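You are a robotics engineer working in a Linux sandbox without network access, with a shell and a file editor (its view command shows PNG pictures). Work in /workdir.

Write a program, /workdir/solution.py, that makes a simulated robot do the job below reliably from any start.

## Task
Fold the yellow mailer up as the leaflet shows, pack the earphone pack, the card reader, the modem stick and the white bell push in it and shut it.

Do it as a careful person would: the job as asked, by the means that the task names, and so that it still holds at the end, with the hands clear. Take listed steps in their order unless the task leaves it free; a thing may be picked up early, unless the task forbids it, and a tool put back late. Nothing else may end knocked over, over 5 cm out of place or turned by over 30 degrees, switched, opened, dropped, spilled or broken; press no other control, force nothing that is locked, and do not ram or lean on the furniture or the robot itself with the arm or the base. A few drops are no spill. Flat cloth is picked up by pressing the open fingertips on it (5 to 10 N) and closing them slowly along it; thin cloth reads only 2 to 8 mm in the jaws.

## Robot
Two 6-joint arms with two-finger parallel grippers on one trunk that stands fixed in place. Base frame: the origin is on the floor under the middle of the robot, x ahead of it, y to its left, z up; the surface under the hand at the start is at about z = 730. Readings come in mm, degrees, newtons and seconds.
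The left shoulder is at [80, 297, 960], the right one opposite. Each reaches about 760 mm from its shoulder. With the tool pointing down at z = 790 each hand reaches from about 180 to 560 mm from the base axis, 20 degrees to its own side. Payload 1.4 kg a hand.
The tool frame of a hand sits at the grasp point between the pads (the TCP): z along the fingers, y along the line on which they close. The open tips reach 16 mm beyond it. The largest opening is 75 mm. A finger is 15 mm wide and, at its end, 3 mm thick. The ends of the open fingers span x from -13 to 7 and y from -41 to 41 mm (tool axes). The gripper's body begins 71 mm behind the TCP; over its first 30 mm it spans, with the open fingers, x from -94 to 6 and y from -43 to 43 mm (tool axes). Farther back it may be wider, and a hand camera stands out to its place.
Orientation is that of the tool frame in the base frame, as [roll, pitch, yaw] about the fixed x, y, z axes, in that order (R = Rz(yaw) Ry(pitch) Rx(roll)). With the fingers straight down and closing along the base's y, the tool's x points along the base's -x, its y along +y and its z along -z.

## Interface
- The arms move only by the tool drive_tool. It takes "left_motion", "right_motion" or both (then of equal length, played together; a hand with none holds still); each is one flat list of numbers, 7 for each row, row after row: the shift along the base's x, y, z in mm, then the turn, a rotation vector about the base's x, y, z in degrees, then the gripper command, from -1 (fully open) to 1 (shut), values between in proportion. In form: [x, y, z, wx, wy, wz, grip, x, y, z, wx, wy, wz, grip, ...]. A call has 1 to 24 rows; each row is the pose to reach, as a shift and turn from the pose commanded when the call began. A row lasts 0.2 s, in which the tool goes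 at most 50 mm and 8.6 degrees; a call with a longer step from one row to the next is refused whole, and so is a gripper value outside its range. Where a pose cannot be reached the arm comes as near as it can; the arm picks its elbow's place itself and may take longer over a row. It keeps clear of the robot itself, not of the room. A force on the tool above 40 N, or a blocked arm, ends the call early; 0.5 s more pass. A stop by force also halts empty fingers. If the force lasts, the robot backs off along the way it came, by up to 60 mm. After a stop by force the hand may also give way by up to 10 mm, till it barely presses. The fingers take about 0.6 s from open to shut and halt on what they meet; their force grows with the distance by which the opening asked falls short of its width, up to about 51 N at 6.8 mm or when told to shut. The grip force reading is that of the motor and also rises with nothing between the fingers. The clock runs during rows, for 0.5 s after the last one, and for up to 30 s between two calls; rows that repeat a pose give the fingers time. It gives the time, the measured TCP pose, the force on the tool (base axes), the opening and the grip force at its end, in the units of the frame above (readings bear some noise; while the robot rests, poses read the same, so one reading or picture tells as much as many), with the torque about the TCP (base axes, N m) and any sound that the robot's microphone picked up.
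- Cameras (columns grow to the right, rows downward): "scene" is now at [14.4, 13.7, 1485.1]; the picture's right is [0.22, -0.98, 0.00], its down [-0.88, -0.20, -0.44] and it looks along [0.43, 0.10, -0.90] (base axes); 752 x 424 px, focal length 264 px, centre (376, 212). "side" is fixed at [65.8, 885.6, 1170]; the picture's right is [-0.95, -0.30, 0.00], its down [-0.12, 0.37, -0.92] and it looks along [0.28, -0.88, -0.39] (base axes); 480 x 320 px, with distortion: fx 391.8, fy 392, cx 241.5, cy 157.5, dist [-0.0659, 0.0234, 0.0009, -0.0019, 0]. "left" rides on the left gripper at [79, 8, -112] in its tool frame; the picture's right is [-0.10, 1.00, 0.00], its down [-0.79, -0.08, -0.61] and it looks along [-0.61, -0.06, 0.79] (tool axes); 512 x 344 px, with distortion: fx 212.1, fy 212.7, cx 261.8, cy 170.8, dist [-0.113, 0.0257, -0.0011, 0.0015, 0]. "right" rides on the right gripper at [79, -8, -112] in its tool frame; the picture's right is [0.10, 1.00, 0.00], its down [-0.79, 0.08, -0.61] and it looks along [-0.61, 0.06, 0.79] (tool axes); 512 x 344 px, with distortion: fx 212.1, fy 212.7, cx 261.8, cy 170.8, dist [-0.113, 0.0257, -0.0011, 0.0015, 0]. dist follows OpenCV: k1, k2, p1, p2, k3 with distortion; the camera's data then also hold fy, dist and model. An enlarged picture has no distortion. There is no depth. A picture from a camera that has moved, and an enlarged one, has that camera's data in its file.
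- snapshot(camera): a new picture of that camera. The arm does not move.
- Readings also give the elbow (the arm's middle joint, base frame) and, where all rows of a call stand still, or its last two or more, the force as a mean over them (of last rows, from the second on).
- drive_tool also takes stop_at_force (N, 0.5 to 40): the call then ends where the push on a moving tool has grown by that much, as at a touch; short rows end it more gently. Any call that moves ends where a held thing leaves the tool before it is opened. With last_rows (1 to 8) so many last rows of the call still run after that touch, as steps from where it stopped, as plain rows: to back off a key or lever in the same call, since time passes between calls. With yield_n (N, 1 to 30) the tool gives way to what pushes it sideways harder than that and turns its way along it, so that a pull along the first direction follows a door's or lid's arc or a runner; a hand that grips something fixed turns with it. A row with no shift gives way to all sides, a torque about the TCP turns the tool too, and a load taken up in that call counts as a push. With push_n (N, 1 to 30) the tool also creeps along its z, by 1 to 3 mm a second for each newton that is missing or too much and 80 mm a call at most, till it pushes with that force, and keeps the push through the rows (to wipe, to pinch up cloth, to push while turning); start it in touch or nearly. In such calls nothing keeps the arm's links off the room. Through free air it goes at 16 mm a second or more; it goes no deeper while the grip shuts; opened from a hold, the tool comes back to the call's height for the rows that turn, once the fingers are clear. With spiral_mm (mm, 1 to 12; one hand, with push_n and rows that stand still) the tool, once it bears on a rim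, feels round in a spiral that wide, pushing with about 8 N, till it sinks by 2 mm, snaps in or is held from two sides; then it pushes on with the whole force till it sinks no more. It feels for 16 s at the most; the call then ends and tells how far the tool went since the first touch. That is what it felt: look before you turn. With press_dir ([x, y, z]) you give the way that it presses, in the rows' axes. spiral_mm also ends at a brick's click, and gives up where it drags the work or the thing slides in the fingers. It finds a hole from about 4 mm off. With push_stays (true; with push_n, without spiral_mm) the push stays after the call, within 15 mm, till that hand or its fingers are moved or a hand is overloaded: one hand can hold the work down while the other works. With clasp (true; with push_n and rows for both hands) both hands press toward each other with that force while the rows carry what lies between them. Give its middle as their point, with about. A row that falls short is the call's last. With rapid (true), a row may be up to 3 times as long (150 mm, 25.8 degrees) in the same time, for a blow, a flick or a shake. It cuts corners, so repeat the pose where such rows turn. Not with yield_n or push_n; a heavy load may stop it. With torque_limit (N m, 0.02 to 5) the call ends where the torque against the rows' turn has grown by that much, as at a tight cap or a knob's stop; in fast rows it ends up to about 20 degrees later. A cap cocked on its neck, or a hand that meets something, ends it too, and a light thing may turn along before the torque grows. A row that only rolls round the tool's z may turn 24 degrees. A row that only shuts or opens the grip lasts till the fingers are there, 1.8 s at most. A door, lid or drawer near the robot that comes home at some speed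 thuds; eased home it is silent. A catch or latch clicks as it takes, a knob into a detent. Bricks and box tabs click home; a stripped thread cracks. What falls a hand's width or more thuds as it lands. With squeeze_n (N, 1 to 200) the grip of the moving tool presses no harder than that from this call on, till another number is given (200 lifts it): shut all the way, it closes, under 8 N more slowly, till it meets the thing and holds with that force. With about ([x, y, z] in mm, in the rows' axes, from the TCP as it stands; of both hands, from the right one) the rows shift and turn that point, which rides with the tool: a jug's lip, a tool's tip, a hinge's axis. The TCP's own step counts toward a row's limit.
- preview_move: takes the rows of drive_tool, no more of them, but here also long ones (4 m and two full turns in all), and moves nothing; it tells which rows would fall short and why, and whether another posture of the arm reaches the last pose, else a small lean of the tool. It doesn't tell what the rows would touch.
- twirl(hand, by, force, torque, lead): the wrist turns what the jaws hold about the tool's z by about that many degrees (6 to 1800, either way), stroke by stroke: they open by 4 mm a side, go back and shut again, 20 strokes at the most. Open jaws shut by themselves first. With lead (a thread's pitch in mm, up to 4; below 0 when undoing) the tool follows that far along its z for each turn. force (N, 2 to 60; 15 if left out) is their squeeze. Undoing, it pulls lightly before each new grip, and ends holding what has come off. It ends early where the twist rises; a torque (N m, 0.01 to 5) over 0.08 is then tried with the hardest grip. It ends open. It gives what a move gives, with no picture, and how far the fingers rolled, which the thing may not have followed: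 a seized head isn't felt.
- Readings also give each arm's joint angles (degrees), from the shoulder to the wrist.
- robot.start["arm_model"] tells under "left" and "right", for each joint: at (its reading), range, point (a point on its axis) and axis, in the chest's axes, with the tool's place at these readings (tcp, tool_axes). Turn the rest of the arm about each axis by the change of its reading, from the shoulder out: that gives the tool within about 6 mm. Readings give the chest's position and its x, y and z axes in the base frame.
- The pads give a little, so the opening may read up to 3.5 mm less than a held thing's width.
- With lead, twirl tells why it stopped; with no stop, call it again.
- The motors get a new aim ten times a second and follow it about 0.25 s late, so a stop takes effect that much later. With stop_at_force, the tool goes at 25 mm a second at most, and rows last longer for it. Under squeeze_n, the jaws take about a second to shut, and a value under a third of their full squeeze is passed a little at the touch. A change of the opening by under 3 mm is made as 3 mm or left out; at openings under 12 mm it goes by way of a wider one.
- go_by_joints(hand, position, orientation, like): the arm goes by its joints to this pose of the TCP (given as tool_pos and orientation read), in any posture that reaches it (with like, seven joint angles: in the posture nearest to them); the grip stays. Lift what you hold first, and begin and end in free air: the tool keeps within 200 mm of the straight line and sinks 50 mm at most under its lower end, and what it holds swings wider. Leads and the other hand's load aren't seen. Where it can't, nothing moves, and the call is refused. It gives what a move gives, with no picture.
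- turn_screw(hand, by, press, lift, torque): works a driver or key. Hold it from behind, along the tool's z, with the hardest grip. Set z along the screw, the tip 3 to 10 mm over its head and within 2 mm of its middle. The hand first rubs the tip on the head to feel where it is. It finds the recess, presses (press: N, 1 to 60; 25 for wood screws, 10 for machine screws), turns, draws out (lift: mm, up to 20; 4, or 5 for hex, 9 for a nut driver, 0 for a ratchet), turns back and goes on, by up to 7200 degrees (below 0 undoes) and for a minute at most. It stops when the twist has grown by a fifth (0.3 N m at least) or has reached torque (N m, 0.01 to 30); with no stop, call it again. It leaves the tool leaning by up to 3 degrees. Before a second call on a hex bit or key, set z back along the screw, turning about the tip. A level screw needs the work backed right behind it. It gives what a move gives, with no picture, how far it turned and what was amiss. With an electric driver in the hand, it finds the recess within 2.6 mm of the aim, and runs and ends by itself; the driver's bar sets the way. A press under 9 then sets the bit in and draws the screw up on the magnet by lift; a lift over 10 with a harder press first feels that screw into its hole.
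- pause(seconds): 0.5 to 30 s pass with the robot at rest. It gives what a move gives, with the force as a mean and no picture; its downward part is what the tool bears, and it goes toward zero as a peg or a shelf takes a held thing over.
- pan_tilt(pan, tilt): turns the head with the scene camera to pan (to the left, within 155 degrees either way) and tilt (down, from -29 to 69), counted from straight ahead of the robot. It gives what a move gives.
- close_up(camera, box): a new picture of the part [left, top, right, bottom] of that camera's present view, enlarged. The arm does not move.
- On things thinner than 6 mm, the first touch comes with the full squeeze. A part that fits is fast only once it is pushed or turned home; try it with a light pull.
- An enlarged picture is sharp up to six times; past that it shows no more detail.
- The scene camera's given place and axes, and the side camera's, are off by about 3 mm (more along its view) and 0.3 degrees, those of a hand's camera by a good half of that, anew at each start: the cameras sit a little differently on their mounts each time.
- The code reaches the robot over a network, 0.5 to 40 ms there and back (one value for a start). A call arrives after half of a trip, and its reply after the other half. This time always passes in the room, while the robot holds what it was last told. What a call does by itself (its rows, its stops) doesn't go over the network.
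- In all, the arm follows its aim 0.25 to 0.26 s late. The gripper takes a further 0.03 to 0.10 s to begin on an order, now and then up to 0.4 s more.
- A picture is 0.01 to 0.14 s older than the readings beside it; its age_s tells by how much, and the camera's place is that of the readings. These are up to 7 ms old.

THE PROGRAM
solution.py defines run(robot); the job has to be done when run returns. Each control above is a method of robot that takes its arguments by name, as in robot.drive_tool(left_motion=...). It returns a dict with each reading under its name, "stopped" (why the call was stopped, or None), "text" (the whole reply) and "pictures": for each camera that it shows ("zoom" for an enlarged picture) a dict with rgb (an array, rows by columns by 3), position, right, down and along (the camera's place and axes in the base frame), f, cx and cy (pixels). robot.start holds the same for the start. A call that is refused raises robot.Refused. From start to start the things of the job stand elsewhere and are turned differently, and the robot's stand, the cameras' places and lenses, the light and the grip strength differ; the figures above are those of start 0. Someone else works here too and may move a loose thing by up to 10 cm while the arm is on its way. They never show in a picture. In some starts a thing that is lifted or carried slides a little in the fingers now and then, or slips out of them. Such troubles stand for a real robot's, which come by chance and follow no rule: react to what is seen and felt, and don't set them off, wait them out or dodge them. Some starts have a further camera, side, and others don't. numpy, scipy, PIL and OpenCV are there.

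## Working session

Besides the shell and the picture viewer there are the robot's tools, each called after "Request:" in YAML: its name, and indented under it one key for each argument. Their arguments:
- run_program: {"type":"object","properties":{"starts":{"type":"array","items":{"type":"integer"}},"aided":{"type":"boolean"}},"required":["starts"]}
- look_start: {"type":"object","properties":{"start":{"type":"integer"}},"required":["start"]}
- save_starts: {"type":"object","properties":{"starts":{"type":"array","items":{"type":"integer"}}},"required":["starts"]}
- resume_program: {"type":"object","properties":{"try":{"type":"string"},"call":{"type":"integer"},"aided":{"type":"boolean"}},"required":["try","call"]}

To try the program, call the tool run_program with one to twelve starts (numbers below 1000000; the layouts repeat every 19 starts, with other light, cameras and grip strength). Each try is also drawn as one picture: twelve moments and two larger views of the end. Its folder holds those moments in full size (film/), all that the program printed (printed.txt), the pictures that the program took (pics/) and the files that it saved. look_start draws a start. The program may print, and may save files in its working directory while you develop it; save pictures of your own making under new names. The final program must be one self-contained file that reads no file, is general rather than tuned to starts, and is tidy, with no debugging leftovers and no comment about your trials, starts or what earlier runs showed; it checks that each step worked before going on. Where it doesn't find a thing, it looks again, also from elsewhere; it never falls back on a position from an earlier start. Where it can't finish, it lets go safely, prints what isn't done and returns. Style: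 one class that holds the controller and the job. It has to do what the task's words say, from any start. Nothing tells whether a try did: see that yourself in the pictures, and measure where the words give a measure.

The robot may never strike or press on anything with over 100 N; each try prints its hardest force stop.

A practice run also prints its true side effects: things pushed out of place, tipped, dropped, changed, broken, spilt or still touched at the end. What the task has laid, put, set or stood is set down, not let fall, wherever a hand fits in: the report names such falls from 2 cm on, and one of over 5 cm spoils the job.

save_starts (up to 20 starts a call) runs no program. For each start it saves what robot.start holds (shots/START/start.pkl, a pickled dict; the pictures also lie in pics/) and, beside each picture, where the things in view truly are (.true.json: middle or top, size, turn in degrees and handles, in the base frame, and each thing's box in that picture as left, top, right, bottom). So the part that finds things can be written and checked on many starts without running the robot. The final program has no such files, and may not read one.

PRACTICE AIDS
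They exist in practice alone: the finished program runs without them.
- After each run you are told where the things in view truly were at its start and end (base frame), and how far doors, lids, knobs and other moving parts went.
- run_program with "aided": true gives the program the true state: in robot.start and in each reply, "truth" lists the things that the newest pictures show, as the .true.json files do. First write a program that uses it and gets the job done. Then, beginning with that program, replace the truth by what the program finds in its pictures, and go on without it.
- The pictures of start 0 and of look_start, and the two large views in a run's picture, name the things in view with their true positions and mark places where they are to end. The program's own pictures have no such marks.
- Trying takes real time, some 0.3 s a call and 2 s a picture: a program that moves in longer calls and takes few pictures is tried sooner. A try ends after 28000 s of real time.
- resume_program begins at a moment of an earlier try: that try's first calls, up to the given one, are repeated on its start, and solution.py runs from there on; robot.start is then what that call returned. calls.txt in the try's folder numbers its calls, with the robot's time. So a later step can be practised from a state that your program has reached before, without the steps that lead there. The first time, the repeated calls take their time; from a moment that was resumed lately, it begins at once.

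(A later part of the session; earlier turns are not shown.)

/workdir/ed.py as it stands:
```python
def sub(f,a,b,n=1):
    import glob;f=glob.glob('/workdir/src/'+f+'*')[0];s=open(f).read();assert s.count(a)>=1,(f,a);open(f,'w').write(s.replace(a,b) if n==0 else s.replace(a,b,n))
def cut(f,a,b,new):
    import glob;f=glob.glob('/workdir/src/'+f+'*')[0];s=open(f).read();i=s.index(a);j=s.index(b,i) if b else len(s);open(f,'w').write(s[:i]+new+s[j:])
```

```bash
cd /workdir && cat src/6_pack.py src/8_run.py
```

```text
    # ------------------------------------------------------------------ finding the four things

    def plan_view(self, name, around=None):
        """A camera's view from above: which cells are hidden, and which show bare table, the mailer or a thing's colour."""
        picture = self.enlarged(corners_of(around._replace(yaw=0, size=(260, 400, 0)))) if around else self.trued(name)
        seen, camera = self.from_above(picture, 'smooth', *PLAN, PLAN_HEIGHT) + 4, picture['position']
        far = np.hypot(PLAN[0][:, None] - camera[0], PLAN[1] - camera[1]) > 200 + camera[2] - TABLE
        hidden = np.uint8(far | np.isnan(seen[..., 0]))
        if name == 'scene':
            cv2.fillConvexPoly(hidden, on_plan(camera, OWN_BODY), 1, shift=4)
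            for hand in HANDS:
                at, turn, points, _ = chain(hand, self.read_joints(hand))
                parts = [np.vstack([end + LINK @ turn.T for end in points[i:i + 2]]) for i in (1, 2, 3)] + [at + GRIPPER @ turn.T]
                for part in parts:
                    cv2.fillConvexPoly(hidden, on_plan(camera, part), 1, shift=4)
        seen[hidden > 0] = np.nan
        red, green, blue = np.moveaxis(seen, 2, 0)
        red, green, blue = colours = np.moveaxis(seen / np.median(seen[(blue > 1.06 * red) & (green > 45)], 0), 2, 0)
        table = (np.abs(red / blue - 1) < 0.15) & (green > 0.55) & (green < 1.6)
        lit, share = (cv2.GaussianBlur(np.float32(np.where(table, layer, 0)), (0, 0), 10) + 0.01 for layer in (green, 1))
        red, green, blue = colours * share / lit
        bright = np.moveaxis(seen, 2, 0) > 250
        mailer = (blue < np.where(bright[1], 0.7, 0.55) * green) & (red < 2.1 * green) & (green > 0.45)
        return {'camera': camera, 'hidden': cv2.dilate(hidden, np.ones((3, 3))) > 0, 'mailer': mailer,
                'bare': (green > 0.68) & (green < 1.3) & (red > 0.8 * blue) & (red < 1.25 * blue),
                'pale': np.nan_to_num(np.clip((red - 1) / 0.35, 0, 1)) * (blue > 0.7 * green),
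                'earphone pack': (red < 0.82 * green) & (blue > 0.55 * green) & (green > 0.25),
                'card reader': red > np.where(blue > 0.7 * green, 1.7, 2.1) * green,
                'modem stick': np.maximum(red, green) < 0.57,
                'white bell push': (green > np.where(bright[0] & bright[1], 1.12, 1.28)) & ((blue > 1.1) | bright[2])}

    @staticmethod
    def spot(plan, name, least=0.5):
        """The patch of a thing's colour that has its outline, lying flat or on its side; None if there is none."""
        size, half, found = THINGS[name].size, 32, []
        closed = cv2.morphologyEx(plan[name].astype(np.uint8), cv2.MORPH_CLOSE, np.ones((5, 5)))
        cv2.drawContours(closed, cv2.findContours(closed, cv2.RETR_EXTERNAL, cv2.CHAIN_APPROX_SIMPLE)[0], -1, 1, -1)
        patches = cv2.morphologyEx(closed, cv2.MORPH_OPEN, np.ones((3, 3)))
        for outline in cv2.findContours(patches, cv2.RETR_LIST, cv2.CHAIN_APPROX_NONE)[0]:
            hull, cut_off = cv2.convexHull(outline), plan['hidden'][outline[..., 1], outline[..., 0]].any()
            if cut_off or not 0.35 < cv2.contourArea(hull) * CELL ** 2 / size[0] / size[1] < 2.2:
                continue
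            middle = np.clip((hull.min(0) + hull.max(0))[0] // 2, half + 8, np.array(closed.shape[::-1]) - half - 9)
            window = tuple(slice(at - half - 8, at + half + 9) for at in middle[::-1])
            patch = cv2.fillConvexPoly(np.zeros_like(closed), hull, 1)[window]
            around = cv2.dilate(patch, np.ones((27, 27))) > cv2.dilate(patch, np.ones((7, 7)))
            alone = np.mean((plan['bare'] | plan['mailer'])[window][around & ~plan['hidden'][window]])
            away = cv2.distanceTransform(1 - patch, cv2.DIST_L2, 5)
            seen = np.float32(np.maximum(1 - 0.7 * away, 1.3 * plan['pale'][window] - 1))
            x, y = PLAN[0][middle[1]], PLAN[1][middle[0]]
            for yaw, (lying, odds) in itertools.product(range(0, 180, 3), ((size, 1), ((size[0], size[2], size[1]), 0.85))):
                corners = corners_of(Sighting(0, x, y, yaw, lying))
                lit = corners[1::2] if name == 'white bell push' else corners
                shape = np.zeros((2 * half + 1,) * 2, np.float32)
                cv2.fillConvexPoly(shape, on_plan(plan['camera'], lit) - np.int32(16 * (middle - half)), 1, shift=4)
                template = 2 * shape - cv2.dilate(shape, np.ones((9, 9)))
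                _, match, _, (column, row) = cv2.minMaxLoc(cv2.matchTemplate(seen, template, cv2.TM_CCORR))
                score = odds * np.sqrt(alone) * match / np.abs(template).sum()
                found.append(Sighting(score, x + (row - 8) * CELL, y + (column - 8) * CELL, yaw, lying))
        return max((thing for thing in found if thing.score > least), default=None)

    def sightings(self, plan):
        """The things that a view shows. What lies within a better sighting is only a mark on that thing."""
        seen = {name: thing for name in THINGS if (thing := self.spot(plan, name))}
        return {name: thing for name, thing in seen.items()
                if not any(other.score > thing.score + 0.1 and overlap(thing._replace(size=(2, 2, 0)), other, 7, 7)
                           for other in seen.values())}

    def find(self, name):
        """Look for a thing where it was last, then all over the table from the head and, place after place, from the hands.

        What the head's wide view shows counts once a close view bears it out. In the box a glimpse will do, and
        only a thing that was put in there may be out of sight.
        """
        last = self.things.get(name)
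        for lookout in (None, ((300, 430, 150), (-90, 0, -20)), ((540, 400, 170), (-90, 0, -20)), ((310, 230, 170), (-60, 0, 0))):
            if lookout:
                self.move({hand: self.aim(hand, *lookout, FULL, pose=np.zeros(3)) for hand in HANDS}, speed=2, wait=1)
            for view in [('scene', last)] * bool(last and not lookout) + [('scene',), (LEFT,), (RIGHT,)]:
                seen = self.sightings(self.plan_view(*view))
                if view == ('scene',):
                    seen = self.sightings(self.plan_view('scene', seen[name])) if name in seen else {}
                self.things.update(seen)
                if name in seen:
                    if lookout:
                        self.park(*HANDS)
                    return seen[name]
        self.park(*HANDS)
        packed = last and self.packed_place(name)
        glimpse = packed and self.spot(self.plan_view('scene', packed), name, 0.25)
        if glimpse and self.boxed(glimpse):
            self.things[name] = glimpse
        elif name in self.laid_in:
            self.things[name] = packed
        else:
            raise Unfinished(f'the {name} was not found')
        return self.things[name]

    # ------------------------------------------------------------------ moving and packing them

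    def in_box(self, thing):
        """A thing's corners in the mailer's frame."""
        return (corners_of(thing) - [self.pose[0], self.pose[1], TABLE]) @ rz(self.pose[2])

    def boxed(self, thing):
        return self.side_stands(LEFT) and np.all(np.abs(self.in_box(thing).mean(0)[:2]) < (60, 90))

    def packed_place(self, name):
        return lying_at(self.things[name], self.pose, THINGS[name].place)

    def obstacles(self, name):
        """Points on the mailer, on the other things, on the robot's front and on the leaflet."""
        points = [corners_of(thing._replace(size=thing.size * np.array([part, 1, 1])))
                  for other, thing in self.things.items() if other != name for part in (1, 0.35)]
        for panel, (turn, shift) in panel_frames(self.pose, self.angles).items():
            edge = rim(PANELS[panel].outline, 12)[:, :2]
            points.append(np.vstack([edge, (edge + edge.mean(0)) / 2]) @ turn[:, :2].T + shift)
        for y, x in zip(PLAN[1][::10], self.room[::10]):
            points.append([(170, y, 800), (170, y, 840), (170, y, 880)]
                          + [(x + 12 + height / 5, y, TABLE + height) for height in range(10, 250, 30)])
        points = np.vstack(points)
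        return points[points[:, 2] > TABLE + 2 * CARD]

    def grip_on(self, hand, thing, angles, opening):
        point = thing.x, thing.y * SIDE[hand], 3 + CARD * self.boxed(thing)
        return self.standing_on(self.aim(hand, point, angles, opening, pose=np.zeros(3)))

    def reaches(self, hand, aim):
        tip = np.array([-1, aim.shift, 16])
        joints = inverse(hand, aim.point, aim.rotation, tip, JOINT_HOME)
        at, turn = chain(hand, joints)[:2]
        spare = np.minimum(joints - JOINT_LOW, JOINT_HIGH - joints).min()
        if np.linalg.norm(at + turn @ tip - aim.point) + np.linalg.norm(rotvec(turn @ aim.rotation.T)) > 1 or spare < 2:
            return False
        error, (place, rotation) = arm_errors(hand, joints) @ self.arm[hand], self.ordered[hand]
        row = [*(at - error[:3] - 4 * X - place), *rotvec(rot(-error[3:]) @ turn @ rotation.T), 1 - 2 * aim.opening / FULL]
        return 'fall short' not in self.call('preview_move', **{hand + '_motion': [float(value) for value in row]})['text']

    def best_grip(self, hand, name):
        """The hand's angles and opening for a grip across a thing that is in reach and clear of all else."""
        thing, points, grips = self.things[name], self.obstacles(name), []
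        for turn, skew, tilt, lean, play in itertools.product(
                (0, 180), (0, 20, -20), (0, 14, -14), (12, 0, 27, -12, -24, 42), (30, 12)):
            angles = (SIDE[hand] * thing.yaw + turn + skew + 175) % 360 - 175, tilt, lean
            opening = min(THINGS[name].size[1] + play + 0.4 * abs(skew), FULL)
            cramped = max(0, 15 - clearance(self.grip_on(hand, thing, angles, opening), points))
            awkward = abs(angles[0] + 45) / 100 + abs(skew) / 9 + abs(tilt) / 4 + abs(lean - THINGS[name].lean) / 13
            grips.append((cramped + awkward - play / 8, angles, opening))
        for _, angles, opening in sorted(grips):
            aim = self.grip_on(hand, thing, angles, opening)
            if angles[0] < 125 and self.reaches(hand, aim) and self.reaches(hand, self.backed_off(aim, 70)):
                return angles, opening
        raise Unfinished(f'the {name} is out of reach')

    def beside_mailer(self, hand, yaw, opening):
        return self.aim(hand, (370, 330, 130), (yaw, 0, 10), opening, pose=np.zeros(3))

    def holds_thing(self, hand):
        return self.aims[hand].opening == 0 and self.now[hand + '_opening'] > 10

    def come_over(self, hand, name):
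        """Come over a thing and see from there where it is now. Returns the hand's angles and opening for the grip."""
        yaw = 0
        for _ in range(4):
            planned, (angles, opening) = self.things[name], self.best_grip(hand, name)
            over = self.backed_off(self.grip_on(hand, planned, angles, opening), 70)
            self.move({hand: [self.beside_mailer(hand, (yaw + angles[0]) / 2, opening), self.backed_off(over, 45)]}, speed=2)
            self.move({hand: over}, wait=1)
            thing = planned if self.boxed(planned) else self.spot(self.plan_view(hand), name, 0.35)
            self.note('seen', name, planned, thing, angles, opening)
            if not thing:
                break
            self.things[name], turn = thing, (thing.yaw - planned.yaw + 90) % 180 - 90
            yaw = angles[0] + SIDE[hand] * turn
            if np.hypot(thing.x - planned.x, thing.y - planned.y) < 22 and abs(turn) < 20:
                return (yaw, *angles[1:]), opening
        raise Unfinished(f'the {name} is not under the hand')

    def take(self, hand, name):
        angles, opening = self.come_over(hand, name)
        thing = self.things[name]
        wide, shut = (self.grip_on(hand, thing, angles, width) for width in (opening, thing.size[1]))
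        self.move({hand: self.backed_off(wide, thing.size[2] + 12)})
        self.settle(hand, within=2)
        force = self.aims[hand].force
        self.move({hand: wide._replace(force=force)}, speed=0.4)
        for wait in (8, 2, 2, 2, 2, 2):
            before = self.now[hand + '_opening']
            self.move({hand: shut._replace(opening=0, force=force)}, wait=wait, squeeze_n=12)
            if before - self.now[hand + '_opening'] < 1:
                break
        self.st(hand, 'gripped')
        if not self.holds_thing(hand):
            raise Unfinished(f'the fingers closed beside the {name}')
        return angles

    def set_down(self, hand, way, over, down):
        """Lift the held thing, carry it over its place, lower it until it lies there and let go."""
        self.carrying, width = True, self.now[hand + '_opening']
        for path, speed in (([self.backed_off(self.aims[hand], max(100 - self.tip(hand)[2], 5))], 1),
                            ([way, over], 1.5), ([self.backed_off(down, 26)], 0.8)):
            self.move({hand: [aim._replace(opening=0) for aim in path]}, speed=speed)
            if self.now[hand + '_opening'] < width - 4:
                self.carrying = False
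                raise Unfinished('it has slipped in the fingers')
        self.settle(hand, within=2)
        self.move({hand: down._replace(opening=0, force=self.aims[hand].force - Z)}, speed=0.3, wait=1)
        self.st(hand, 'put', -1)
        self.carrying = False
        width = self.now[hand + '_opening']
        free = self.aims[hand]._replace(opening=width + 10, shift=np.sign(down.shift) * (width / 2 + 3))
        self.move({hand: free}, wait=4)
        self.move({hand: [self.backed_off(free, 25)._replace(force=free.force), over._replace(opening=free.opening)]},
                  squeeze_n=200)
        self.move({hand: way._replace(opening=FULL)}, speed=2)

    def transfer(self, name, pose, place, tilt):
        """Pick a thing up and set it down crosswise, with the foot of its near side at a place in the frame of a pose."""
        hand = LEFT if self.things[name].y > 0 else RIGHT
        yaw, _, lean = self.take(hand, name)
        taken, way = self.aims[hand], self.beside_mailer(hand, (yaw - 90) / 2, 0)
        point = np.multiply(place, [1, SIDE[hand], 1]) + np.clip(self.tip(hand)[2], 3, 9) * Z
        lean = np.clip(lean, THINGS[name].lean - 3, THINGS[name].lean + 6) if point[1] > -30 else THINGS[name].lean
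        down = self.aim(hand, point, (-90, tilt, lean), self.now[hand + '_opening'], -1, pose=pose)
        try:
            self.set_down(hand, way, self.backed_off(down, 108), down)
        except Unfinished:
            for _ in range(2):
                if self.holds_thing(hand):
                    with contextlib.suppress(Unfinished):
                        self.set_down(hand, way, self.backed_off(taken, 100), taken)
            raise
        self.things[name] = lying_at(self.things[name], pose, place)

    def clear_table(self):
        """Set aside the things that lie where the blank or the hands will have to go."""
        def off_zone(x, y):
            return -cv2.pointPolygonTest(zone, (float(x), float(y)), True)

        def set_aside():
            def cost(x, y):
                crowding = sum(max(0, 125 - np.hypot(x - other.x, y - other.y)) for other in others)
                covered = 1 - bare[np.searchsorted(PLAN[0], x), np.searchsorted(PLAN[1], y)]
                return np.hypot(x - thing.x, y - thing.y) + 1500 * covered + 10 * crowding

            thing, others = self.things[name], [seen for other, seen in self.things.items() if other != name]
            bare = cv2.blur(np.float32(self.plan_view('scene')['bare']), (50, 40))
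            spots = [(cost(x, y), x, y) for x in range(300, 561, 20) for y in np.sign(thing.y) * np.arange(240, 461, 20)
                     if off_zone(x, y) > 68]
            if not spots:
                raise Unfinished('there is no free place on the table')
            self.transfer(name, (*min(spots)[1:], 0), (-thing.size[1] / 2, 0, 0), 0)

        laid_out = self.lay_out_pose()
        straight = self.swing_pose(laid_out)
        swept = [blank_at(pose)[:, :2] for pose in (self.pose, laid_out, (straight[0], *0.75 * laid_out[1:]), straight)]
        zone = cv2.convexHull(np.float32(np.vstack(swept + [WORK_POSE[:2] + [(x, y) for x in (-50, 100) for y in (-280, 280)]])))
        for name in THINGS:
            self.find(name)
        for name in sorted(THINGS, key=lambda name: -abs(self.things[name].y)):
            self.until(lambda: off_zone(*self.find(name)[1:3]) > 45, set_aside, f'setting the {name} aside', 4)

    def pack_thing(self, name):
        """Lay a thing in its place in the box. One that has slipped in there stays if it leaves room for the rest."""
        def step():
            self.place_box(SHUTTING_POSE)
            self.find(name)
            self.transfer(name, self.pose, (*thing.place, CARD), thing.tilt - max(self.angles['lid'], 4))
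            self.laid_in.add(name)

        def packed():
            seen = self.find(name)
            if not self.boxed(seen):
                self.laid_in.discard(name)
            elif not any(overlap(seen, self.packed_place(other), 2, 5) for other in THINGS.keys() - self.laid_in - {name}):
                self.laid_in.add(name)
            self.note('packed', name)
            return name in self.laid_in

        thing = THINGS[name]
        try:
            self.until(packed, step, f'packing the {name}', 5)
        except Unfinished:
            if not self.boxed(self.find(name)):
                raise
            self.laid_in.add(name)

    def push_inward(self, name):
        """Slip a finger down between a thing and the side wall, and push the thing away from the wall."""
        def aim(height, opening, inward=0, push=0):
            return self.aim(hand, (np.clip(x + 4, 2, 30), 95.5 - inward, height), (0, 0, 38), opening, force=(0, push, -1))

        x, y, _ = self.in_box(self.things[name]).mean(0)
        hand = LEFT if y > 0 else RIGHT
        self.pinch(hand, aim(36, 0))
        self.move({hand: [aim(36, 16, -5, 1), aim(11, 16, -5, 1)]}, speed=0.3, wait=2)
        self.st(hand, 'beside', -1)
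        self.move({hand: [aim(12, 22, 7), aim(12, 30, 10)]}, speed=0.15, wait=3)
        self.st(hand, 'nudged', -1)
        self.move({hand: [aim(14, 22, 2), aim(45, 22), aim(110, 30)]}, speed=0.7)

    def pack(self):
        """Pack the things one by one, and see at the end that each is still in and leaves room for the lid's wings."""
        def clear_of_wings():
            x, y, _ = self.in_box(self.find(name)).T
            return np.all((np.abs(y) < 76) | (x > 10))

        for name in 2 * list(THINGS):
            self.pack_thing(name)
        for name in THINGS:
            with contextlib.suppress(Unfinished):
                self.until(clear_of_wings, lambda: self.push_inward(name), f'moving the {name} off the wall')
    # ------------------------------------------------------------------ the job

    def prepare(self):
        self.adrift.update(HANDS)
        self.park(*HANDS)
        self.survey()
        self.measure_room()
        self.calibrate()
        self.park(*HANDS)

    def steps(self):
        return [('finding the mailer', self.prepare), ('making room', self.clear_table),
                ('the front and back walls', self.raise_walls), ('the ears', self.turn_in_ears),
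                ('the side walls', self.raise_sides), ('packing', self.pack), ('shutting the lid', self.shut)]

    def run(self):
        steps = self.steps()
        try:
            while steps:
                steps[0][1]()
                del steps[0]
        except Unfinished as trouble:
            with contextlib.suppress(Unfinished):
                self.clear_hands()
            print(f'Stopped: {trouble}. Not done: {", ".join(name for name, _ in steps)}.')
        else:
            print('The mailer is folded, packed and shut.')


def run(robot):
    MailerJob(robot).run()
```

```bash
cd /workdir && head -40 runs/086_start62/out.txt; ls runs | grep -E "start(5|24|43|62|81|100|119|138|157|214)$"; diff old/src082/6_pack.py src/6_pack.py | head -120
```

```text
32 == s0 t=28 M[239, -113, 731],-38,t0 
61 seen m 0.68(388,308,60)e(-3,3,0) 0.67(388,308,57)e(-3,3,-3) [60  0 12] 58.0
66 gripped l [-140.6  426.7    4. ] F [0 0 2] o28 M[239, -113, 731],-38,t0 
72 put l [-221.8  427.8    3.8] F [-2  1  4] o28 M[239, -113, 731],-38,t0 
77 look [-2 -1  0]  M[239, -113, 731],-38,t0  
85 seen w 0.82(282,236,114)e(-5,-3,0) 0.81(282,240,114)e(-5,1,0) [-66   0  27] 60.0
90 gripped l [-184.4  306.1    3.9] F [-1  0  1] o30 M[239, -113, 731],-38,t0 
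94 put l [-113.4  511.9    7. ] F [-5 -3  4] o30 M[239, -113, 731],-38,t0 
99 look [-2 -1  0]  M[239, -113, 731],-38,t0  
100 == s1 t=91 M[239, -113, 731],-38,t0 
103 landed l [137.5 125.4   1.3] F [-3  1  8] o0 M[239, -113, 731],-38,t0 
103 landed r [133.8 128.    0. ] F [3 0 6] o0 M[239, -113, 731],-38,t0 
105 slid l [140.5 150.    2.1] F [-4 -4  5] o0 M[298, -94, 732],-27,t0 
105 slid r [141.5 107.    0.6] F [-3  6  5] o0 M[298, -94, 732],-27,t0 
106 settled l [140.3 144.2   1.7] F [-10   0   4] o0 M[298, -94, 732],-27,t0 
106 settled r [141.4 107.9  -0.2] F [ 2 -1  7] o0 M[298, -94, 732],-27,t0 
111 look [-3  0  0]  M[297, -93, 732],-27,t0  !!lfea=-6/0
112 look [-3  0  0]  M[297, -93, 732],-27,t0  !!lfea=-7/0
116 landed l [134.9 125.6   1.3] F [ 7 -1  5] o0 M[297, -93, 732],-27,t0 
116 landed r [133.2 127.4  -0.5] F [ 2 -1  5] o0 M[297, -93, 732],-27,t0 
117 slid l [161.  135.5   3.7] F [-9 -3  7] o0 M[318, -67, 732],-37,t0 
117 slid r [125.5 121.5  -0.2] F [2 4 6] o0 M[318, -67, 732],-37,t0 
121 settled l [158.8 136.1   2.5] F [ 1 -3 10] o0 M[318, -66, 732],-37,t0 
121 settled r [125.6 120.6  -0. ] F [0 4 2] o0 M[318, -66, 732],-37,t0 
126 look [-4 -2  0]  M[318, -66, 731],-37,t0  !!rfea=40/0
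129 landed l [137.7 125.5   1.8] F [14  0  6] o0 M[318, -66, 731],-37,t0 
129 landed r [133.7 128.6  -0.6] F [ 2 -3  4] o0 M[318, -66, 731],-37,t0 
130 slid l [164.7 131.5   4.2] F [-4 -1  6] o0 M[327, -60, 732],-40,t0 
130 slid r [122.4 115.6  -0.2] F [1 5 5] o0 M[327, -60, 732],-40,t0 
134 settled l [162.2 132.4   2.7] F [-3 -2  8] o0 M[327, -60, 732],-40,t0 
134 settled r [125.1 117.3  -0.3] F [-2 -2  7] o0 M[327, -60, 732],-40,t0 
139 look [-3 -2  0]  M[327, -60, 731],-40,t0  !!rbea=-6/0 rfea=40/0
139 == slid t=151 M[327, -60, 731],-40,t0 
142 hold r [106.3  29.7   2.5] F [ 2  2 25] o0 M[327, -60, 732],-40,t0 
145 table l [-135.7   80.4   -1.1] F [-2  0  7] o66 M[327, -59, 732],-40,t0 
147 down 8 l [-124.1   80.2   -1. ] F [ 0 -2  6] o66 M[327, -59, 732],-40,t0 
148 pushed 14 l [-120.9   80.3    0.5] F [-11   0  -1] o65 M[328, -59, 732],-40,t0 
149 lift l [-111.5   83.8   48.3] F [ 1  0 -2] o65 M[332, -59, 746],-42,t13 ba=13 fr=6
150 lift l [-49.1  71.2 125.4] F [ 6 -1 -1] o64 M[331, -58, 732],-42,t0 
151 starting the walls: the edge slipped off the finger
011_start5
067_start5
070_start43
078_start62
082_start214
083_start214
085_start214
086_start62
67c67
<                 if not any(other.score > thing.score + 0.1 and np.hypot(other.x - thing.x, other.y - thing.y) < 34
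---
>                 if not any(other.score > thing.score + 0.1 and overlap(thing._replace(size=(2, 2, 0)), other, 7, 7)
73,74c73,74
<         What the head's wide view shows counts once a close view bears it out. Only a thing that was put into the
<         box may be out of sight.
---
>         What the head's wide view shows counts once a close view bears it out. In the box a glimpse will do, and
>         only a thing that was put in there may be out of sight.
90c90,96
<         if name not in self.laid_in:
---
>         packed = last and self.packed_place(name)
>         glimpse = packed and self.spot(self.plan_view('scene', packed), name, 0.25)
>         if glimpse and self.boxed(glimpse):
>             self.things[name] = glimpse
>         elif name in self.laid_in:
>             self.things[name] = packed
>         else:
92c98
<         return last
---
>         return self.things[name]
102a109,111
>     def packed_place(self, name):
>         return lying_at(self.things[name], self.pose, THINGS[name].place)
> 
104c113
<         """Points on the mailer, on the other things, on the robot's front and where the leaflet may stand."""
---
>         """Points on the mailer, on the other things, on the robot's front and on the leaflet."""
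110c119
<         for y in range(-440, 441, 20):
---
>         for y, x in zip(PLAN[1][::10], self.room[::10]):
112c121
<                           + [(self.room + 25 + height / 5, y, TABLE + height) for height in range(10, 250, 30)])
---
>                           + [(x + 12 + height / 5, y, TABLE + height) for height in range(10, 250, 30)])
225,226c234
<         x, y, _ = down.point + rz(pose[2]) @ X * self.things[name].size[1] / 2
<         self.things[name] = self.things[name]._replace(x=x, y=y, yaw=pose[2] + 90)
---
>         self.things[name] = lying_at(self.things[name], pose, place)
247,248c255,257
<         edge = blank_rim(20)[:, :2]
<         swept = [edge @ rz(yaw)[:2, :2].T + (x, y) for x, y, yaw in (self.pose, self.lay_out_pose(), self.swing_pose())]
---
>         laid_out = self.lay_out_pose()
>         straight = self.swing_pose(laid_out)
>         swept = [blank_at(pose)[:, :2] for pose in (self.pose, laid_out, (straight[0], *0.75 * laid_out[1:]), straight)]
255a265
>         """Lay a thing in its place in the box. One that has slipped in there stays if it leaves room for the rest."""
257a268
>             self.find(name)
262c273,274
<             if not self.boxed(self.find(name)):
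---
>             seen = self.find(name)
>             if not self.boxed(seen):
263a276,277
>             elif not any(overlap(seen, self.packed_place(other), 2, 5) for other in THINGS.keys() - self.laid_in - {name}):
>                 self.laid_in.add(name)
```

```bash
cd /workdir && cat src/4_walls.py; cat lf.py
```

```text
    # ------------------------------------------------------------------ the front and back walls and their ears

    def slide(self, pose):
        """Carry the flat blank over the table, with a fingertip in the notch at each side of its waist."""
        start = self.pose

        def spot(hand, part):
            x, y, yaw = start + part * (pose - start)
            return (rz(yaw) @ [135, 126 * SIDE[hand], 0] + [x, y, 1]) * [1, SIDE[hand], 1]

        def aim(hand, part, drag=0):
            way = unit(spot(hand, part + 0.1) - spot(hand, part))
            yaw = max(SIDE[hand] * (start + part * (pose - start))[2] - 105, -112)
            tilt = 12 * unit(spot(hand, 1) - spot(hand, 0))[0]
            return self.aim(hand, spot(hand, part) + 2 * drag * way, (yaw, tilt, 5), force=drag * way - 4 * Z, pose=np.zeros(3))

        self.press({hand: aim(hand, 0) for hand in HANDS}, 4)
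        self.st(LEFT, 'landed'); self.st(RIGHT, 'landed')
        self.adrift.update(HANDS)
        self.move({hand: [aim(hand, part, 5) for part in np.linspace(0, 1, 5)] for hand in HANDS}, speed=0.16, push_n=2)
        self.pose = pose
        self.st(LEFT, 'slid'); self.st(RIGHT, 'slid')
        self.settle(*HANDS, within=14)
        self.st(LEFT, 'settled'); self.st(RIGHT, 'settled')
        self.let_go(*HANDS)

    def measure_room(self):
        """How far the table is free at each y. The leaflet is the one large thing on it beside the blank."""
        plan, xs = self.plan_view('scene'), PLAN[0][:, None]
        covered = np.uint8(~plan['bare'] & ~plan['hidden'])
        cv2.fillConvexPoly(covered, on_plan(plan['camera'], blank_at(self.pose)), 0, shift=4)
        large = cv2.dilate(cv2.erode(covered, np.ones((31, 31))), np.ones((33, 55))) > 0
        self.room = np.where(large & (xs > LEAST_ROOM), xs, xs[-1]).min(0)

    def farthest(self, y, yaw):
        """The largest x at which the flat blank is clear of the leaflet."""
        edge = blank_at((0, y, yaw))
        return np.min(np.interp(edge[:, 1], PLAN[1], self.room) - edge[:, 0])

    def lay_out_pose(self):
        """The nearest pose in which a hand gets at the blank's front edge. Where the table is short, it lies aslant."""
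        def nearest(yaw):
            return 232 + 134 * cos(yaw) - 7 * sin(abs(yaw))

        x, y, yaw = self.pose
        if nearest(yaw) - 10 < x < min(435 + abs(yaw), self.farthest(y, yaw) + 35) and abs(y) < 85:
            return self.pose
        y, yaws = np.clip(y, -60, 60), np.linspace(yaw, np.copysign(46, yaw))
        yaw = next((yaw for yaw in yaws if nearest(yaw) <= self.farthest(y, yaw)), yaws[-1])
        return np.array([max(min(x, 410 + abs(yaw), self.farthest(y, yaw) - 8), nearest(yaw)), y, yaw])

    def swing_pose(self, start):
        """A straight pose that the flat blank can be turned into without sweeping against the leaflet."""
        x = min(self.farthest(*part * start[1:]) for part in np.linspace(0, 1, 5))
        return np.array([np.clip(x - 8, 302, WORK_POSE[0]), 0, 0])

    def lay_out(self):
        self.until(lambda: self.lay_out_pose() is self.pose, lambda: self.slide(self.lay_out_pose()), 'laying out the blank', 10)

    def pry_front(self, hand, push):
        """Lift the front edge by the grip of a pad on it, so far that the back crease keeps it off the table."""
        def aim(angle, out=0, push=0, lift=0):
            point, along, inward = on_flap(base_fold(80), angle, 185.8 + out)
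            return self.aim(hand, point, (-90, -4 - 0.7 * angle, 0), 65, -1, lift * inward - push * along)

        holding = self.aims[OTHER[hand]]
        self.move({hand: [self.raised(aim(0, -10), 100), self.raised(aim(0, 8), 12)]}, speed=2)
        self.move({hand: [aim(0, 8), aim(0, 8, 0, -3)]}, speed=0.3)
        self.st(hand, 'table', -1)
        self.move(self.braced(hand, [aim(0, 0, 6, -4)], holding), speed=0.3)
        for down in (8, 12, 16, 20):
            self.move(self.braced(hand, [aim(0, 0, 6, -down)], holding), speed=0.3)
            self.st(hand, 'down %d' % down, -1)
            if self.tip(hand, -1)[2] < 0.3:
                break
        self.move(self.braced(hand, [aim(0, 0, push, -down)], holding), speed=0.35, wait=1)
        self.st(hand, 'pushed %d' % push, -1)
        for path, speed in (([aim(0, 0, push, -2), aim(1, 0, push), aim(5, 0, push, 1), aim(12, 0, push, 1.5)], 0.17),
                            ([aim(angle, 0, push, 1.5) for angle in (20, 27, 34)], 0.2)):
            self.move(self.braced(hand, path, holding), speed=speed)
            self.st(hand, 'lift', -1)
            if np.linalg.norm(self.tip(hand, -1) - base_fold(80).point) < 171.3:
                self.move(self.braced(hand, [self.raised(self.aims[hand], 30)], holding))
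                raise Unfinished('the edge slipped off the finger')
        self.move(self.braced(hand, [aim(26, 0, 0.8 * push), aim(18, 0, 0.5 * push), aim(13, 0, 1), aim(11, 14)], holding),
                  speed=0.5)
        self.st(hand, 'off', -1)

    def on_front(self, hand, base, wall, push=0, y=45, pose=None, lean=20):
        """A pinch on the front wall, with the base swung up about the back crease and the wall at this angle to the table."""
        hinge = on_flap(base_fold(y), base, 123, -CARD / 2)[0]
        point = on_flap(Fold(hinge, -X, Z), wall, 35, -CARD / 2)[0]
        return self.aim(hand, point, (-90, wall - 90, lean), force=-push * Z, pose=pose)

    def lift_front(self, hand, push):
        """Get a finger under the front edge, take the front wall by its faces and stand it up."""
        def hook(angle, tilt, depth, opening, push=0, out=0):
            point = on_flap(base_fold(76), angle, 185.8 + out)[0]
            aim = self.aim(hand, point, (-90, -tilt, 20), opening, -1, push * (cos(tilt) * X + sin(tilt) * Z))
            return self.backed_off(aim, -depth)._replace(force=aim.force)

        self.hold(OTHER[hand], 108, 25, (-90, 12, 35))
        if self.angles['back'] < 7:
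            self.pry_front(hand, push)
        else:
            self.move({hand: [self.raised(hook(12, 20, 16, 45), 90), self.raised(hook(12, 20, 16, 45, out=14), 40)]}, speed=2)
        self.move({hand: [hook(angle, 20, 16, 45, out=14) for angle in (12, 8, 7, 6.2, 5.5)]
                   + [hook(5.5, 20, 16, 45), hook(6.5, 20, 16, 45, 2.5)]}, speed=0.6)
        self.st(hand, 'hook', -1)
        self.move({hand: [hook(13, 32, 20, 36, 3), hook(20, 44, 25, 28, 3), hook(27, 54, 29, 20, 2.5)]}, speed=0.6)
        self.st(hand, 'shelf', -1)
        self.shut_on_card(hand, self.on_front(hand, 26, 34, -2, 66))
        self.st(hand, 'pinched')
        self.angles.update(front=50, back=10)
        self.move({hand: [self.on_front(hand, base, wall, push, 66)
                          for base, wall, push in ((23, 52, 0), (16, 70, 2), (8, 84, 3), (0, 92, 4))]}, speed=0.7)
        self.st(hand, 'stood')
        self.let_go(OTHER[hand])
        self.park(OTHER[hand])

    def carry(self, hand, pose, y):
        """Take the mailer to another pose by the pinch on its front wall, just off the table. It comes back before it turns."""
        poses, self.pose = np.linspace(self.pose, pose, 5), pose
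        poses[1:, 0] = np.minimum(poses[1:, 0], pose[0])
        lift = np.clip(self.tip(hand)[2] - 30, 4, 22)
        self.move({hand: [self.raised(self.on_front(hand, 0, 90, 0, y, each), lift) for each in poses]}, speed=0.7)
        self.settle(hand)
        self.move({hand: self.raised(self.aims[hand], -9)._replace(force=self.aims[hand].force)}, speed=0.2)
        self.st(hand, 'carried')

    def swing_base(self, hand):
        """Swing the base up by the pinch. The nearer to its edge the wall is held, the higher the hand has to go."""
        self.move({hand: [self.on_front(hand, base, 90, 0, 66) for base in (15, 30, 45, 60, 73, 85)]}, wait=8)
        for _ in range(3):
            if self.tip(hand)[0] < 19:
                self.st(hand, 'short')
                self.move({hand: self.raised(self.aims[hand], 4)}, wait=8)
        self.st(hand, 'swung')

    def start_walls(self, hand, push):
        """Break in the front crease, and the back crease by swinging the base up against the held back wall."""
        if self.angles['front'] < 35:
            self.lift_front(hand, push)
        else:
            self.pinch(hand, self.on_front(hand, 0, max(self.angles['front'], 62), 0, 66))
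        self.carry(hand, self.swing_pose(self.pose), 66)
        self.hold(OTHER[hand], 108, 25, (-90, 12, 35))
        self.swing_base(hand)
        self.angles.update(front=56, back=28)
        self.move({hand: [self.on_front(hand, base, 90, 0, 66) for base in (70, 55, 40, 28)]})
        self.st(hand, 'eased')
        self.let_go(OTHER[hand])
        self.park(OTHER[hand])
        self.move({hand: self.on_front(hand, 12, 90, 0, 66)}, speed=0.7)
        self.move({hand: self.on_front(hand, 0, 90, 1, 66)}, speed=0.2)
        self.carry(hand, WORK_POSE, 66)
        self.move({hand: [self.on_front(hand, 0, wall, 3, 66) for wall in (100, 110, 110, 110, 90, 62)]})
        self.unpinch(hand)

    def crease_back(self):
        """Push the back wall over by the root of a wing, where the finger is clear of the lid."""
        self.hold(RIGHT, 0, 195, (-90, 0, 35), FULL)
        first = min(self.angles['back'] - 11, 36)
        self.angles['back'] = 78
        self.crease(LEFT, wall_fold(1, 104), [(first, 184, -90, 2, 45), (first + 2, 160, -90, 2, 45), (40, 156, -90, 4, 45),
                                              (90, 150, -90, 4, 40), (141, 135, -90, 5, 40)], 1.5, 55, 1)
        self.let_go(RIGHT)

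    def crease_front(self):
        self.hold(RIGHT, 14, 62, (-90, -4, 35))
        first = min(self.angles['front'] - 25, 45)
        self.angles['front'] = 80
        keys = [(first, 56, -90, -12, 20), (60, 50, -90, -12, 20), (142, 48, -90, -7, 20)]
        self.crease(LEFT, wall_fold(-1, 50), keys, 5, 35, -1)
        self.let_go(RIGHT)

    def fold_ears(self, hand):
        self.hold(OTHER[hand], 0, 195, (-90, 0, 35), FULL)
        for wall, end, height, keys in (
                ('front', -1, 27, [(-25, 48, -90, 0, 50), (20, 52, -90, 0, 50), (60, 52, -90, 0, 45),
                                   (100, 46, -90, 0, 30), (156, 42, -90, 5, 15)]),
                ('back', 1, 40, [(-25, 45, -90, -10, 60), (40, 45, -90, -15, 55), (158, 42, -90, -20, 10)])):
            name = f'{hand} {wall} ear'
            if self.angles[name] < 80:
                self.angles[name] = 90
                self.crease(hand, ear_fold(end, self.angles[wall], height), keys, 1.5)
        self.let_go(OTHER[hand])

    def raise_walls(self):
        def start():
            if self.angles['front'] < 35:
                self.lay_out()
            self.mark('slid')
            self.start_walls(LEFT if self.pose[2] < 0 else RIGHT, next(pushes) + abs(self.pose[2]) / 25)

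        def stand_back():
            """Where the finger has failed to get under the wing, swing the base once more."""
            (start if self.angles['back'] < next(enough) else self.crease_back)()

        pushes, enough = itertools.cycle((13.2, 14.7, 12)), itertools.cycle((17, 30))
        self.until(lambda: self.angles['front'] > 35 and self.angles['back'] > 17, start, 'starting the walls', 14)
        self.mark('started')
        self.until(lambda: self.angles['back'] > 65, stand_back, 'creasing the back wall', 7)
        self.until(lambda: self.angles['front'] > 70, self.crease_front, 'creasing the front wall')

    def turn_in_ears(self):
        for hand in HANDS:
            self.until(lambda: min(self.angles[f'{hand} {wall} ear'] for wall in ('front', 'back')) >= 80,
                       lambda: self.fold_ears(hand), f'folding the {hand} ears')

exec(open('/workdir/lib.py').read())
def ray(p,uv,z=TABLE):
    d=p['along']+p['right']*(uv[0]+.5-p['cx'])/p['f']+p['down']*(uv[1]+.5-p['cy'])/p['f'];return p['position']+d*(z-p['position'][2])/d[2]
ims=[]
for d in sorted([d for k in sys.argv[1:] for d in glob.glob('runs/'+k+'*')],key=lambda d:int(d.split('start')[1])%19):
    fs=sorted(glob.glob(d+'/film/[0-9]*'));a,b=cv2.imread(fs[2]),cv2.imread(fs[11])
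    k=a.shape[1]/752
    w=(slice(int(30*k),int(260*k)),slice(int(220*k),int(540*k)))
    g=lambda i:cv2.cvtColor(i,cv2.COLOR_BGR2GRAY)[w]
    ims.append((np.dstack([g(a),g(a),g(b)]),'%s L%d'%(d.split('start')[1],int(d.split('start')[1])%19)))
mont([i for i,_ in ims],'v/a.png',5,384,276,[l for _,l in ims])
```

```bash
cd /workdir && grep -h "seen c" runs/078_start62/out.txt runs/083_start214/out.txt runs/085_start214/out.txt runs/070_start43/out.txt; python3 lf.py 086
```

```text
474 seen c 0.67(182,-454,24)e(-3,-3,-3) 0.65(178,-450,24)e(-7,1,-3) [ -4  14 -24] 74.0
505 seen c 0.65(184,-452,9)e(-4,-3,0) 0.64(182,-448,9)e(-6,1,0) [ -9  14 -24] 66.0
426 seen c 0.68(182,-454,24)e(-3,-3,-3) 0.67(180,-450,24)e(-5,1,-3) [ -4  14 -24] 74.0
453 seen c 0.72(422,32,90)e(0,-1,-2) 0.72(422,32,90)e(0,-1,-2) [-90 -14  12] 48.0
505 seen c 0.67(182,-456,27)e(-3,-5,0) 0.68(178,-452,24)e(-7,-1,-3) [ -7  14 -24] 74.0
469 seen c 0.66(186,-452,27)e(1,-1,0) 0.67(184,-448,27)e(-1,3,0) [ -7  14 -24] 74.0
495 seen c 0.67(184,-452,12)e(1,-2,-2) 0.66(182,-448,15)e(-1,2,1) [-12  14 -24] 66.0
```

View /workdir/v/a.png

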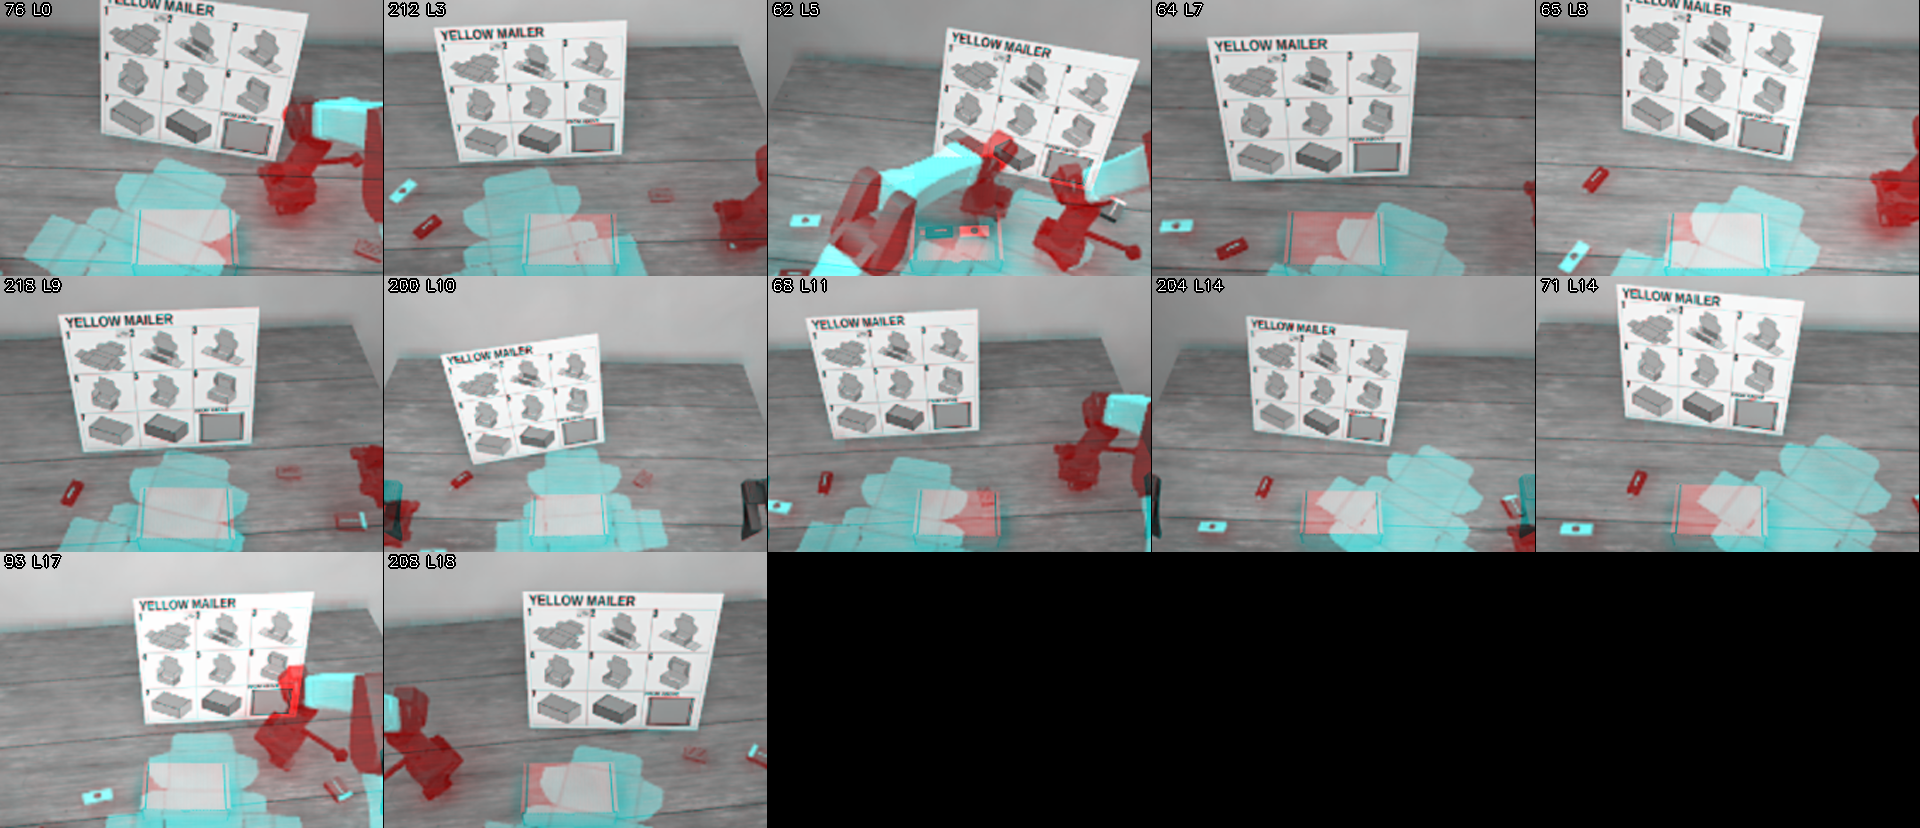

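```bash
cd /workdir && cat mk.sh final.sh; ls dev; cat dev/e1.py; tail -25 runs/086_start76/out.txt
```

```text
#!/bin/bash
# mk.sh EXPERIMENT [RUN MARK]
cd /workdir; cat src/*.py dev/h.py dev/$1.py > solution.py
if [ -n "$2" ]; then python3 - $2 $3 $4 <<'P'
import sys,glob,pickle,base64
d=glob.glob('/workdir/runs/'+sys.argv[1]+'*')[0];m=pickle.load(open(d+'/log.pkl','rb'))['marks'][sys.argv[2]]
if len(sys.argv)>3:m['n']=int(sys.argv[3]);m['loose']=1
open('/workdir/solution.py','a').write('RESUME=%r\n'%base64.b64encode(pickle.dumps(m)));print(d.split('/')[-1],m['n'])
P
fi
python3 -c "import solution"
#!/bin/bash
# builds the clean solution.py
cd /workdir; cat src/*.py | grep -vE '^\s*self\.(st|note|mark)\(' > solution.py; python3 -c "import solution"; wc -l solution.py
base.py
e1.py
e2.py
h.py
peek.py
res.py
s1.py
s2.py
s3.py
vis.py
x1.py
x2.py
x3.py
x4.py
x5.py
x6.py
x7.py
x8.py
x9.py
xp.py
y1.py
y2.py
y3.py
y4.py
z0.py
z1.py
z2.body
z2.py
def experiment(s):
    soc=s.shut_on_card;st={'n':0,'drop':set()}
    def shut(hand,aim):
        st['n']+=1
        if st['n']==1:aim=s.backed_off(aim,9)._replace(force=aim.force)
        soc(hand,aim)
    s.shut_on_card=shut
    tr=s.transfer
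    def transfer(name,pose,place,tilt):
        if s.side_stands(LEFT) and name not in st['drop'] and name[0] in 'wc':
            st['drop'].add(name)
            last=s.things[name]
            tr(name,pose,np.add(place,(11,0,0) if name[0]=='c' else (-22,0,0)),tilt if name[0]=='c' else tilt+8)
            s.things[name]=last
            raise Unfinished('injected')
        tr(name,pose,place,tilt)
    s.transfer=transfer
    job(s)
429 packed e 0.59(404,-34,90)e(4,1,0) [-23.  17. -66.  -6.]
433 == s5 t=605 M[406, 0, 731],0,t0 lfea=90 lin=91 lou=90 lto=88 lwi=1 rfea=90 rin=90 rou=90 rto=89 rwi=1
449 creased 184 r39 [0.5 2.1] l [ 54.9  48.8 119.1] F [-4  2  1] o0 M[408, 1, 731],0,t0 fr=90 lbea=90 lto=88 lwi=161 li=-4 rbea=90 rfea=90 rin=90 rou=90 rto=89
457 look [0 1 0]  M[408, 1, 731],0,t0 lfea=90 lin=91 lou=90 lto=88 lwi=95 rfea=90 rin=90 rou=90 rto=89 rwi=1 !!rfea=98/90
473 creased 185 r39 [0.7 2.7] r [ 55.6  48.7 120.9] F [-3  4  1] o0 M[408, 1, 731],0,t0 fr=90 lfea=90 lin=91 lou=90 lto=88 li=-5 rbea=90 rin=90 rto=89 rwi=163
481 look [2 1 0]  M[408, 1, 731],0,t0 lfea=90 lin=91 lou=90 lto=88 lwi=95 rfea=90 rin=90 rou=90 rto=89 rwi=96 !!rfea=98/90
481 == wings t=683 M[408, 1, 731],0,t0 lfea=90 lin=91 lou=90 lto=88 lwi=95 rfea=90 rin=90 rou=90 rto=89 rwi=96
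490 bent l [ 27.5  25.8 186.6] F [ 0 -1  8] o2 M[409, 1, 731],0,t0 fl=81 fr=90 lwi=95 li=3 rbea=90 rfea=90 rin=90 rou=90 rto=89 rwi=96
491 over 9.0 l [ 25.2  25.1 186.7] F [0 0 8] o2 M[409, 1, 731],0,t0 fl=81 fr=90 lwi=95 li=4 rbea=90 rfea=90 rin=90 rou=90 rto=89 rwi=96
492 over 8.0 l [ 26.   25.1 180.6] F [-2  3  8] o14 M[409, 1, 731],0,t0 fl=96 fr=90 lwi=95 li=4 rbea=90 rfea=90 rin=90 rou=90 rto=89 rwi=96
493 over 7.5 l [ 29.3  26.1 175.1] F [-2  2  3] o20 M[409, 1, 731],0,t0 fl=110 fr=90 lto=88 lwi=95 li=3 rbea=90 rfea=90 rin=90 rou=90 rto=89
494 over 7.0 l [ 32.7  26.3 172.2] F [-3  2  3] o26 M[409, 1, 731],0,t0 fl=118 fr=90 lto=88 lwi=95 li=2 rbea=90 rfea=90 rin=90 rou=90 rto=89
502 look [1 1 0]  M[409, 1, 731],0,t0 lfea=90 lin=91 lou=90 lto=88 lwi=95 rfea=90 rin=90 rou=90 rto=89 rwi=96 !!rfea=98/90
502 == flap t=725 M[409, 1, 731],0,t0 lfea=90 lin=91 lou=90 lto=88 lwi=95 rfea=90 rin=90 rou=90 rto=89 rwi=96
505 roll1 l [ 41.1  46.2 173.9] F [-3  0  2] o56 M[409, 1, 731],0,t0 ba=90 fl=83 lbea=90 lfea=90 lin=91 lou=90 lto=88 lwi=95 li=4 rwi=96
506 roll4 l [ 29.6  46.  161.8] F [7 1 3] o51 M[409, 1, 731],0,t0 ba=91 fl=101 lbea=90 lfea=90 lin=91 lou=90 lto=88 lwi=95 li=10 rwi=96
507 roll7 l [ 22.7  46.  154.3] F [6 2 3] o42 M[408, 1, 731],0,t0 ba=91 fl=118 lbea=90 lfea=90 lin=91 lou=90 lto=88 lwi=95 li=13 rwi=96
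508 roll25 l [ -0.9  46.1 140. ] F [5 0 1] o42 M[408, 1, 731],0,t0 ba=91 fl=120 fr=90 lbea=90 lfea=90 lin=91 lou=90 lto=88 lwi=95 li=29
509 roll42 l [-20.3  46.3 121.5] F [ 4 -1  0] o42 M[408, 1, 731],0,t0 ba=91 fl=119 fr=90 lbea=90 lfea=90 lin=91 lou=90 lto=88 lwi=95 li=44
510 roll56 l [-33.7  47.   99.8] F [0 0 4] o42 M[408, 1, 731],0,t0 ba=91 fl=118 fr=90 lbea=90 lfea=90 lin=91 lou=90 lto=88 lwi=95 li=59
511 roll67 l [-39.6  47.   81.7] F [1 1 5] o42 M[408, 1, 731],0,t0 ba=91 fl=117 fr=90 lbea=90 lfea=90 lin=91 lou=90 lto=88 lwi=95 li=71
515 shut l [-30.5  49.8  66.7] F [-1  1 16] o58 M[409, 1, 731],0,t0 ba=91 fl=90 fr=89 lbea=90 lfea=90 lin=91 lou=90 lto=88 lwi=95 li=89
518 look [0 1 0]  M[409, 1, 731],0,t0 lfea=90 lin=91 lou=90 lto=88 lwi=95 rfea=90 rin=90 rou=90 rto=89 rwi=94 !!rfea=98/90 rwi=80/94
518 == s6 t=756 M[409, 1, 731],0,t0 lfea=90 lin=91 lou=90 lto=88 lwi=95 rfea=90 rin=90 rou=90 rto=89 rwi=94
518 end t=756 real=1575
```

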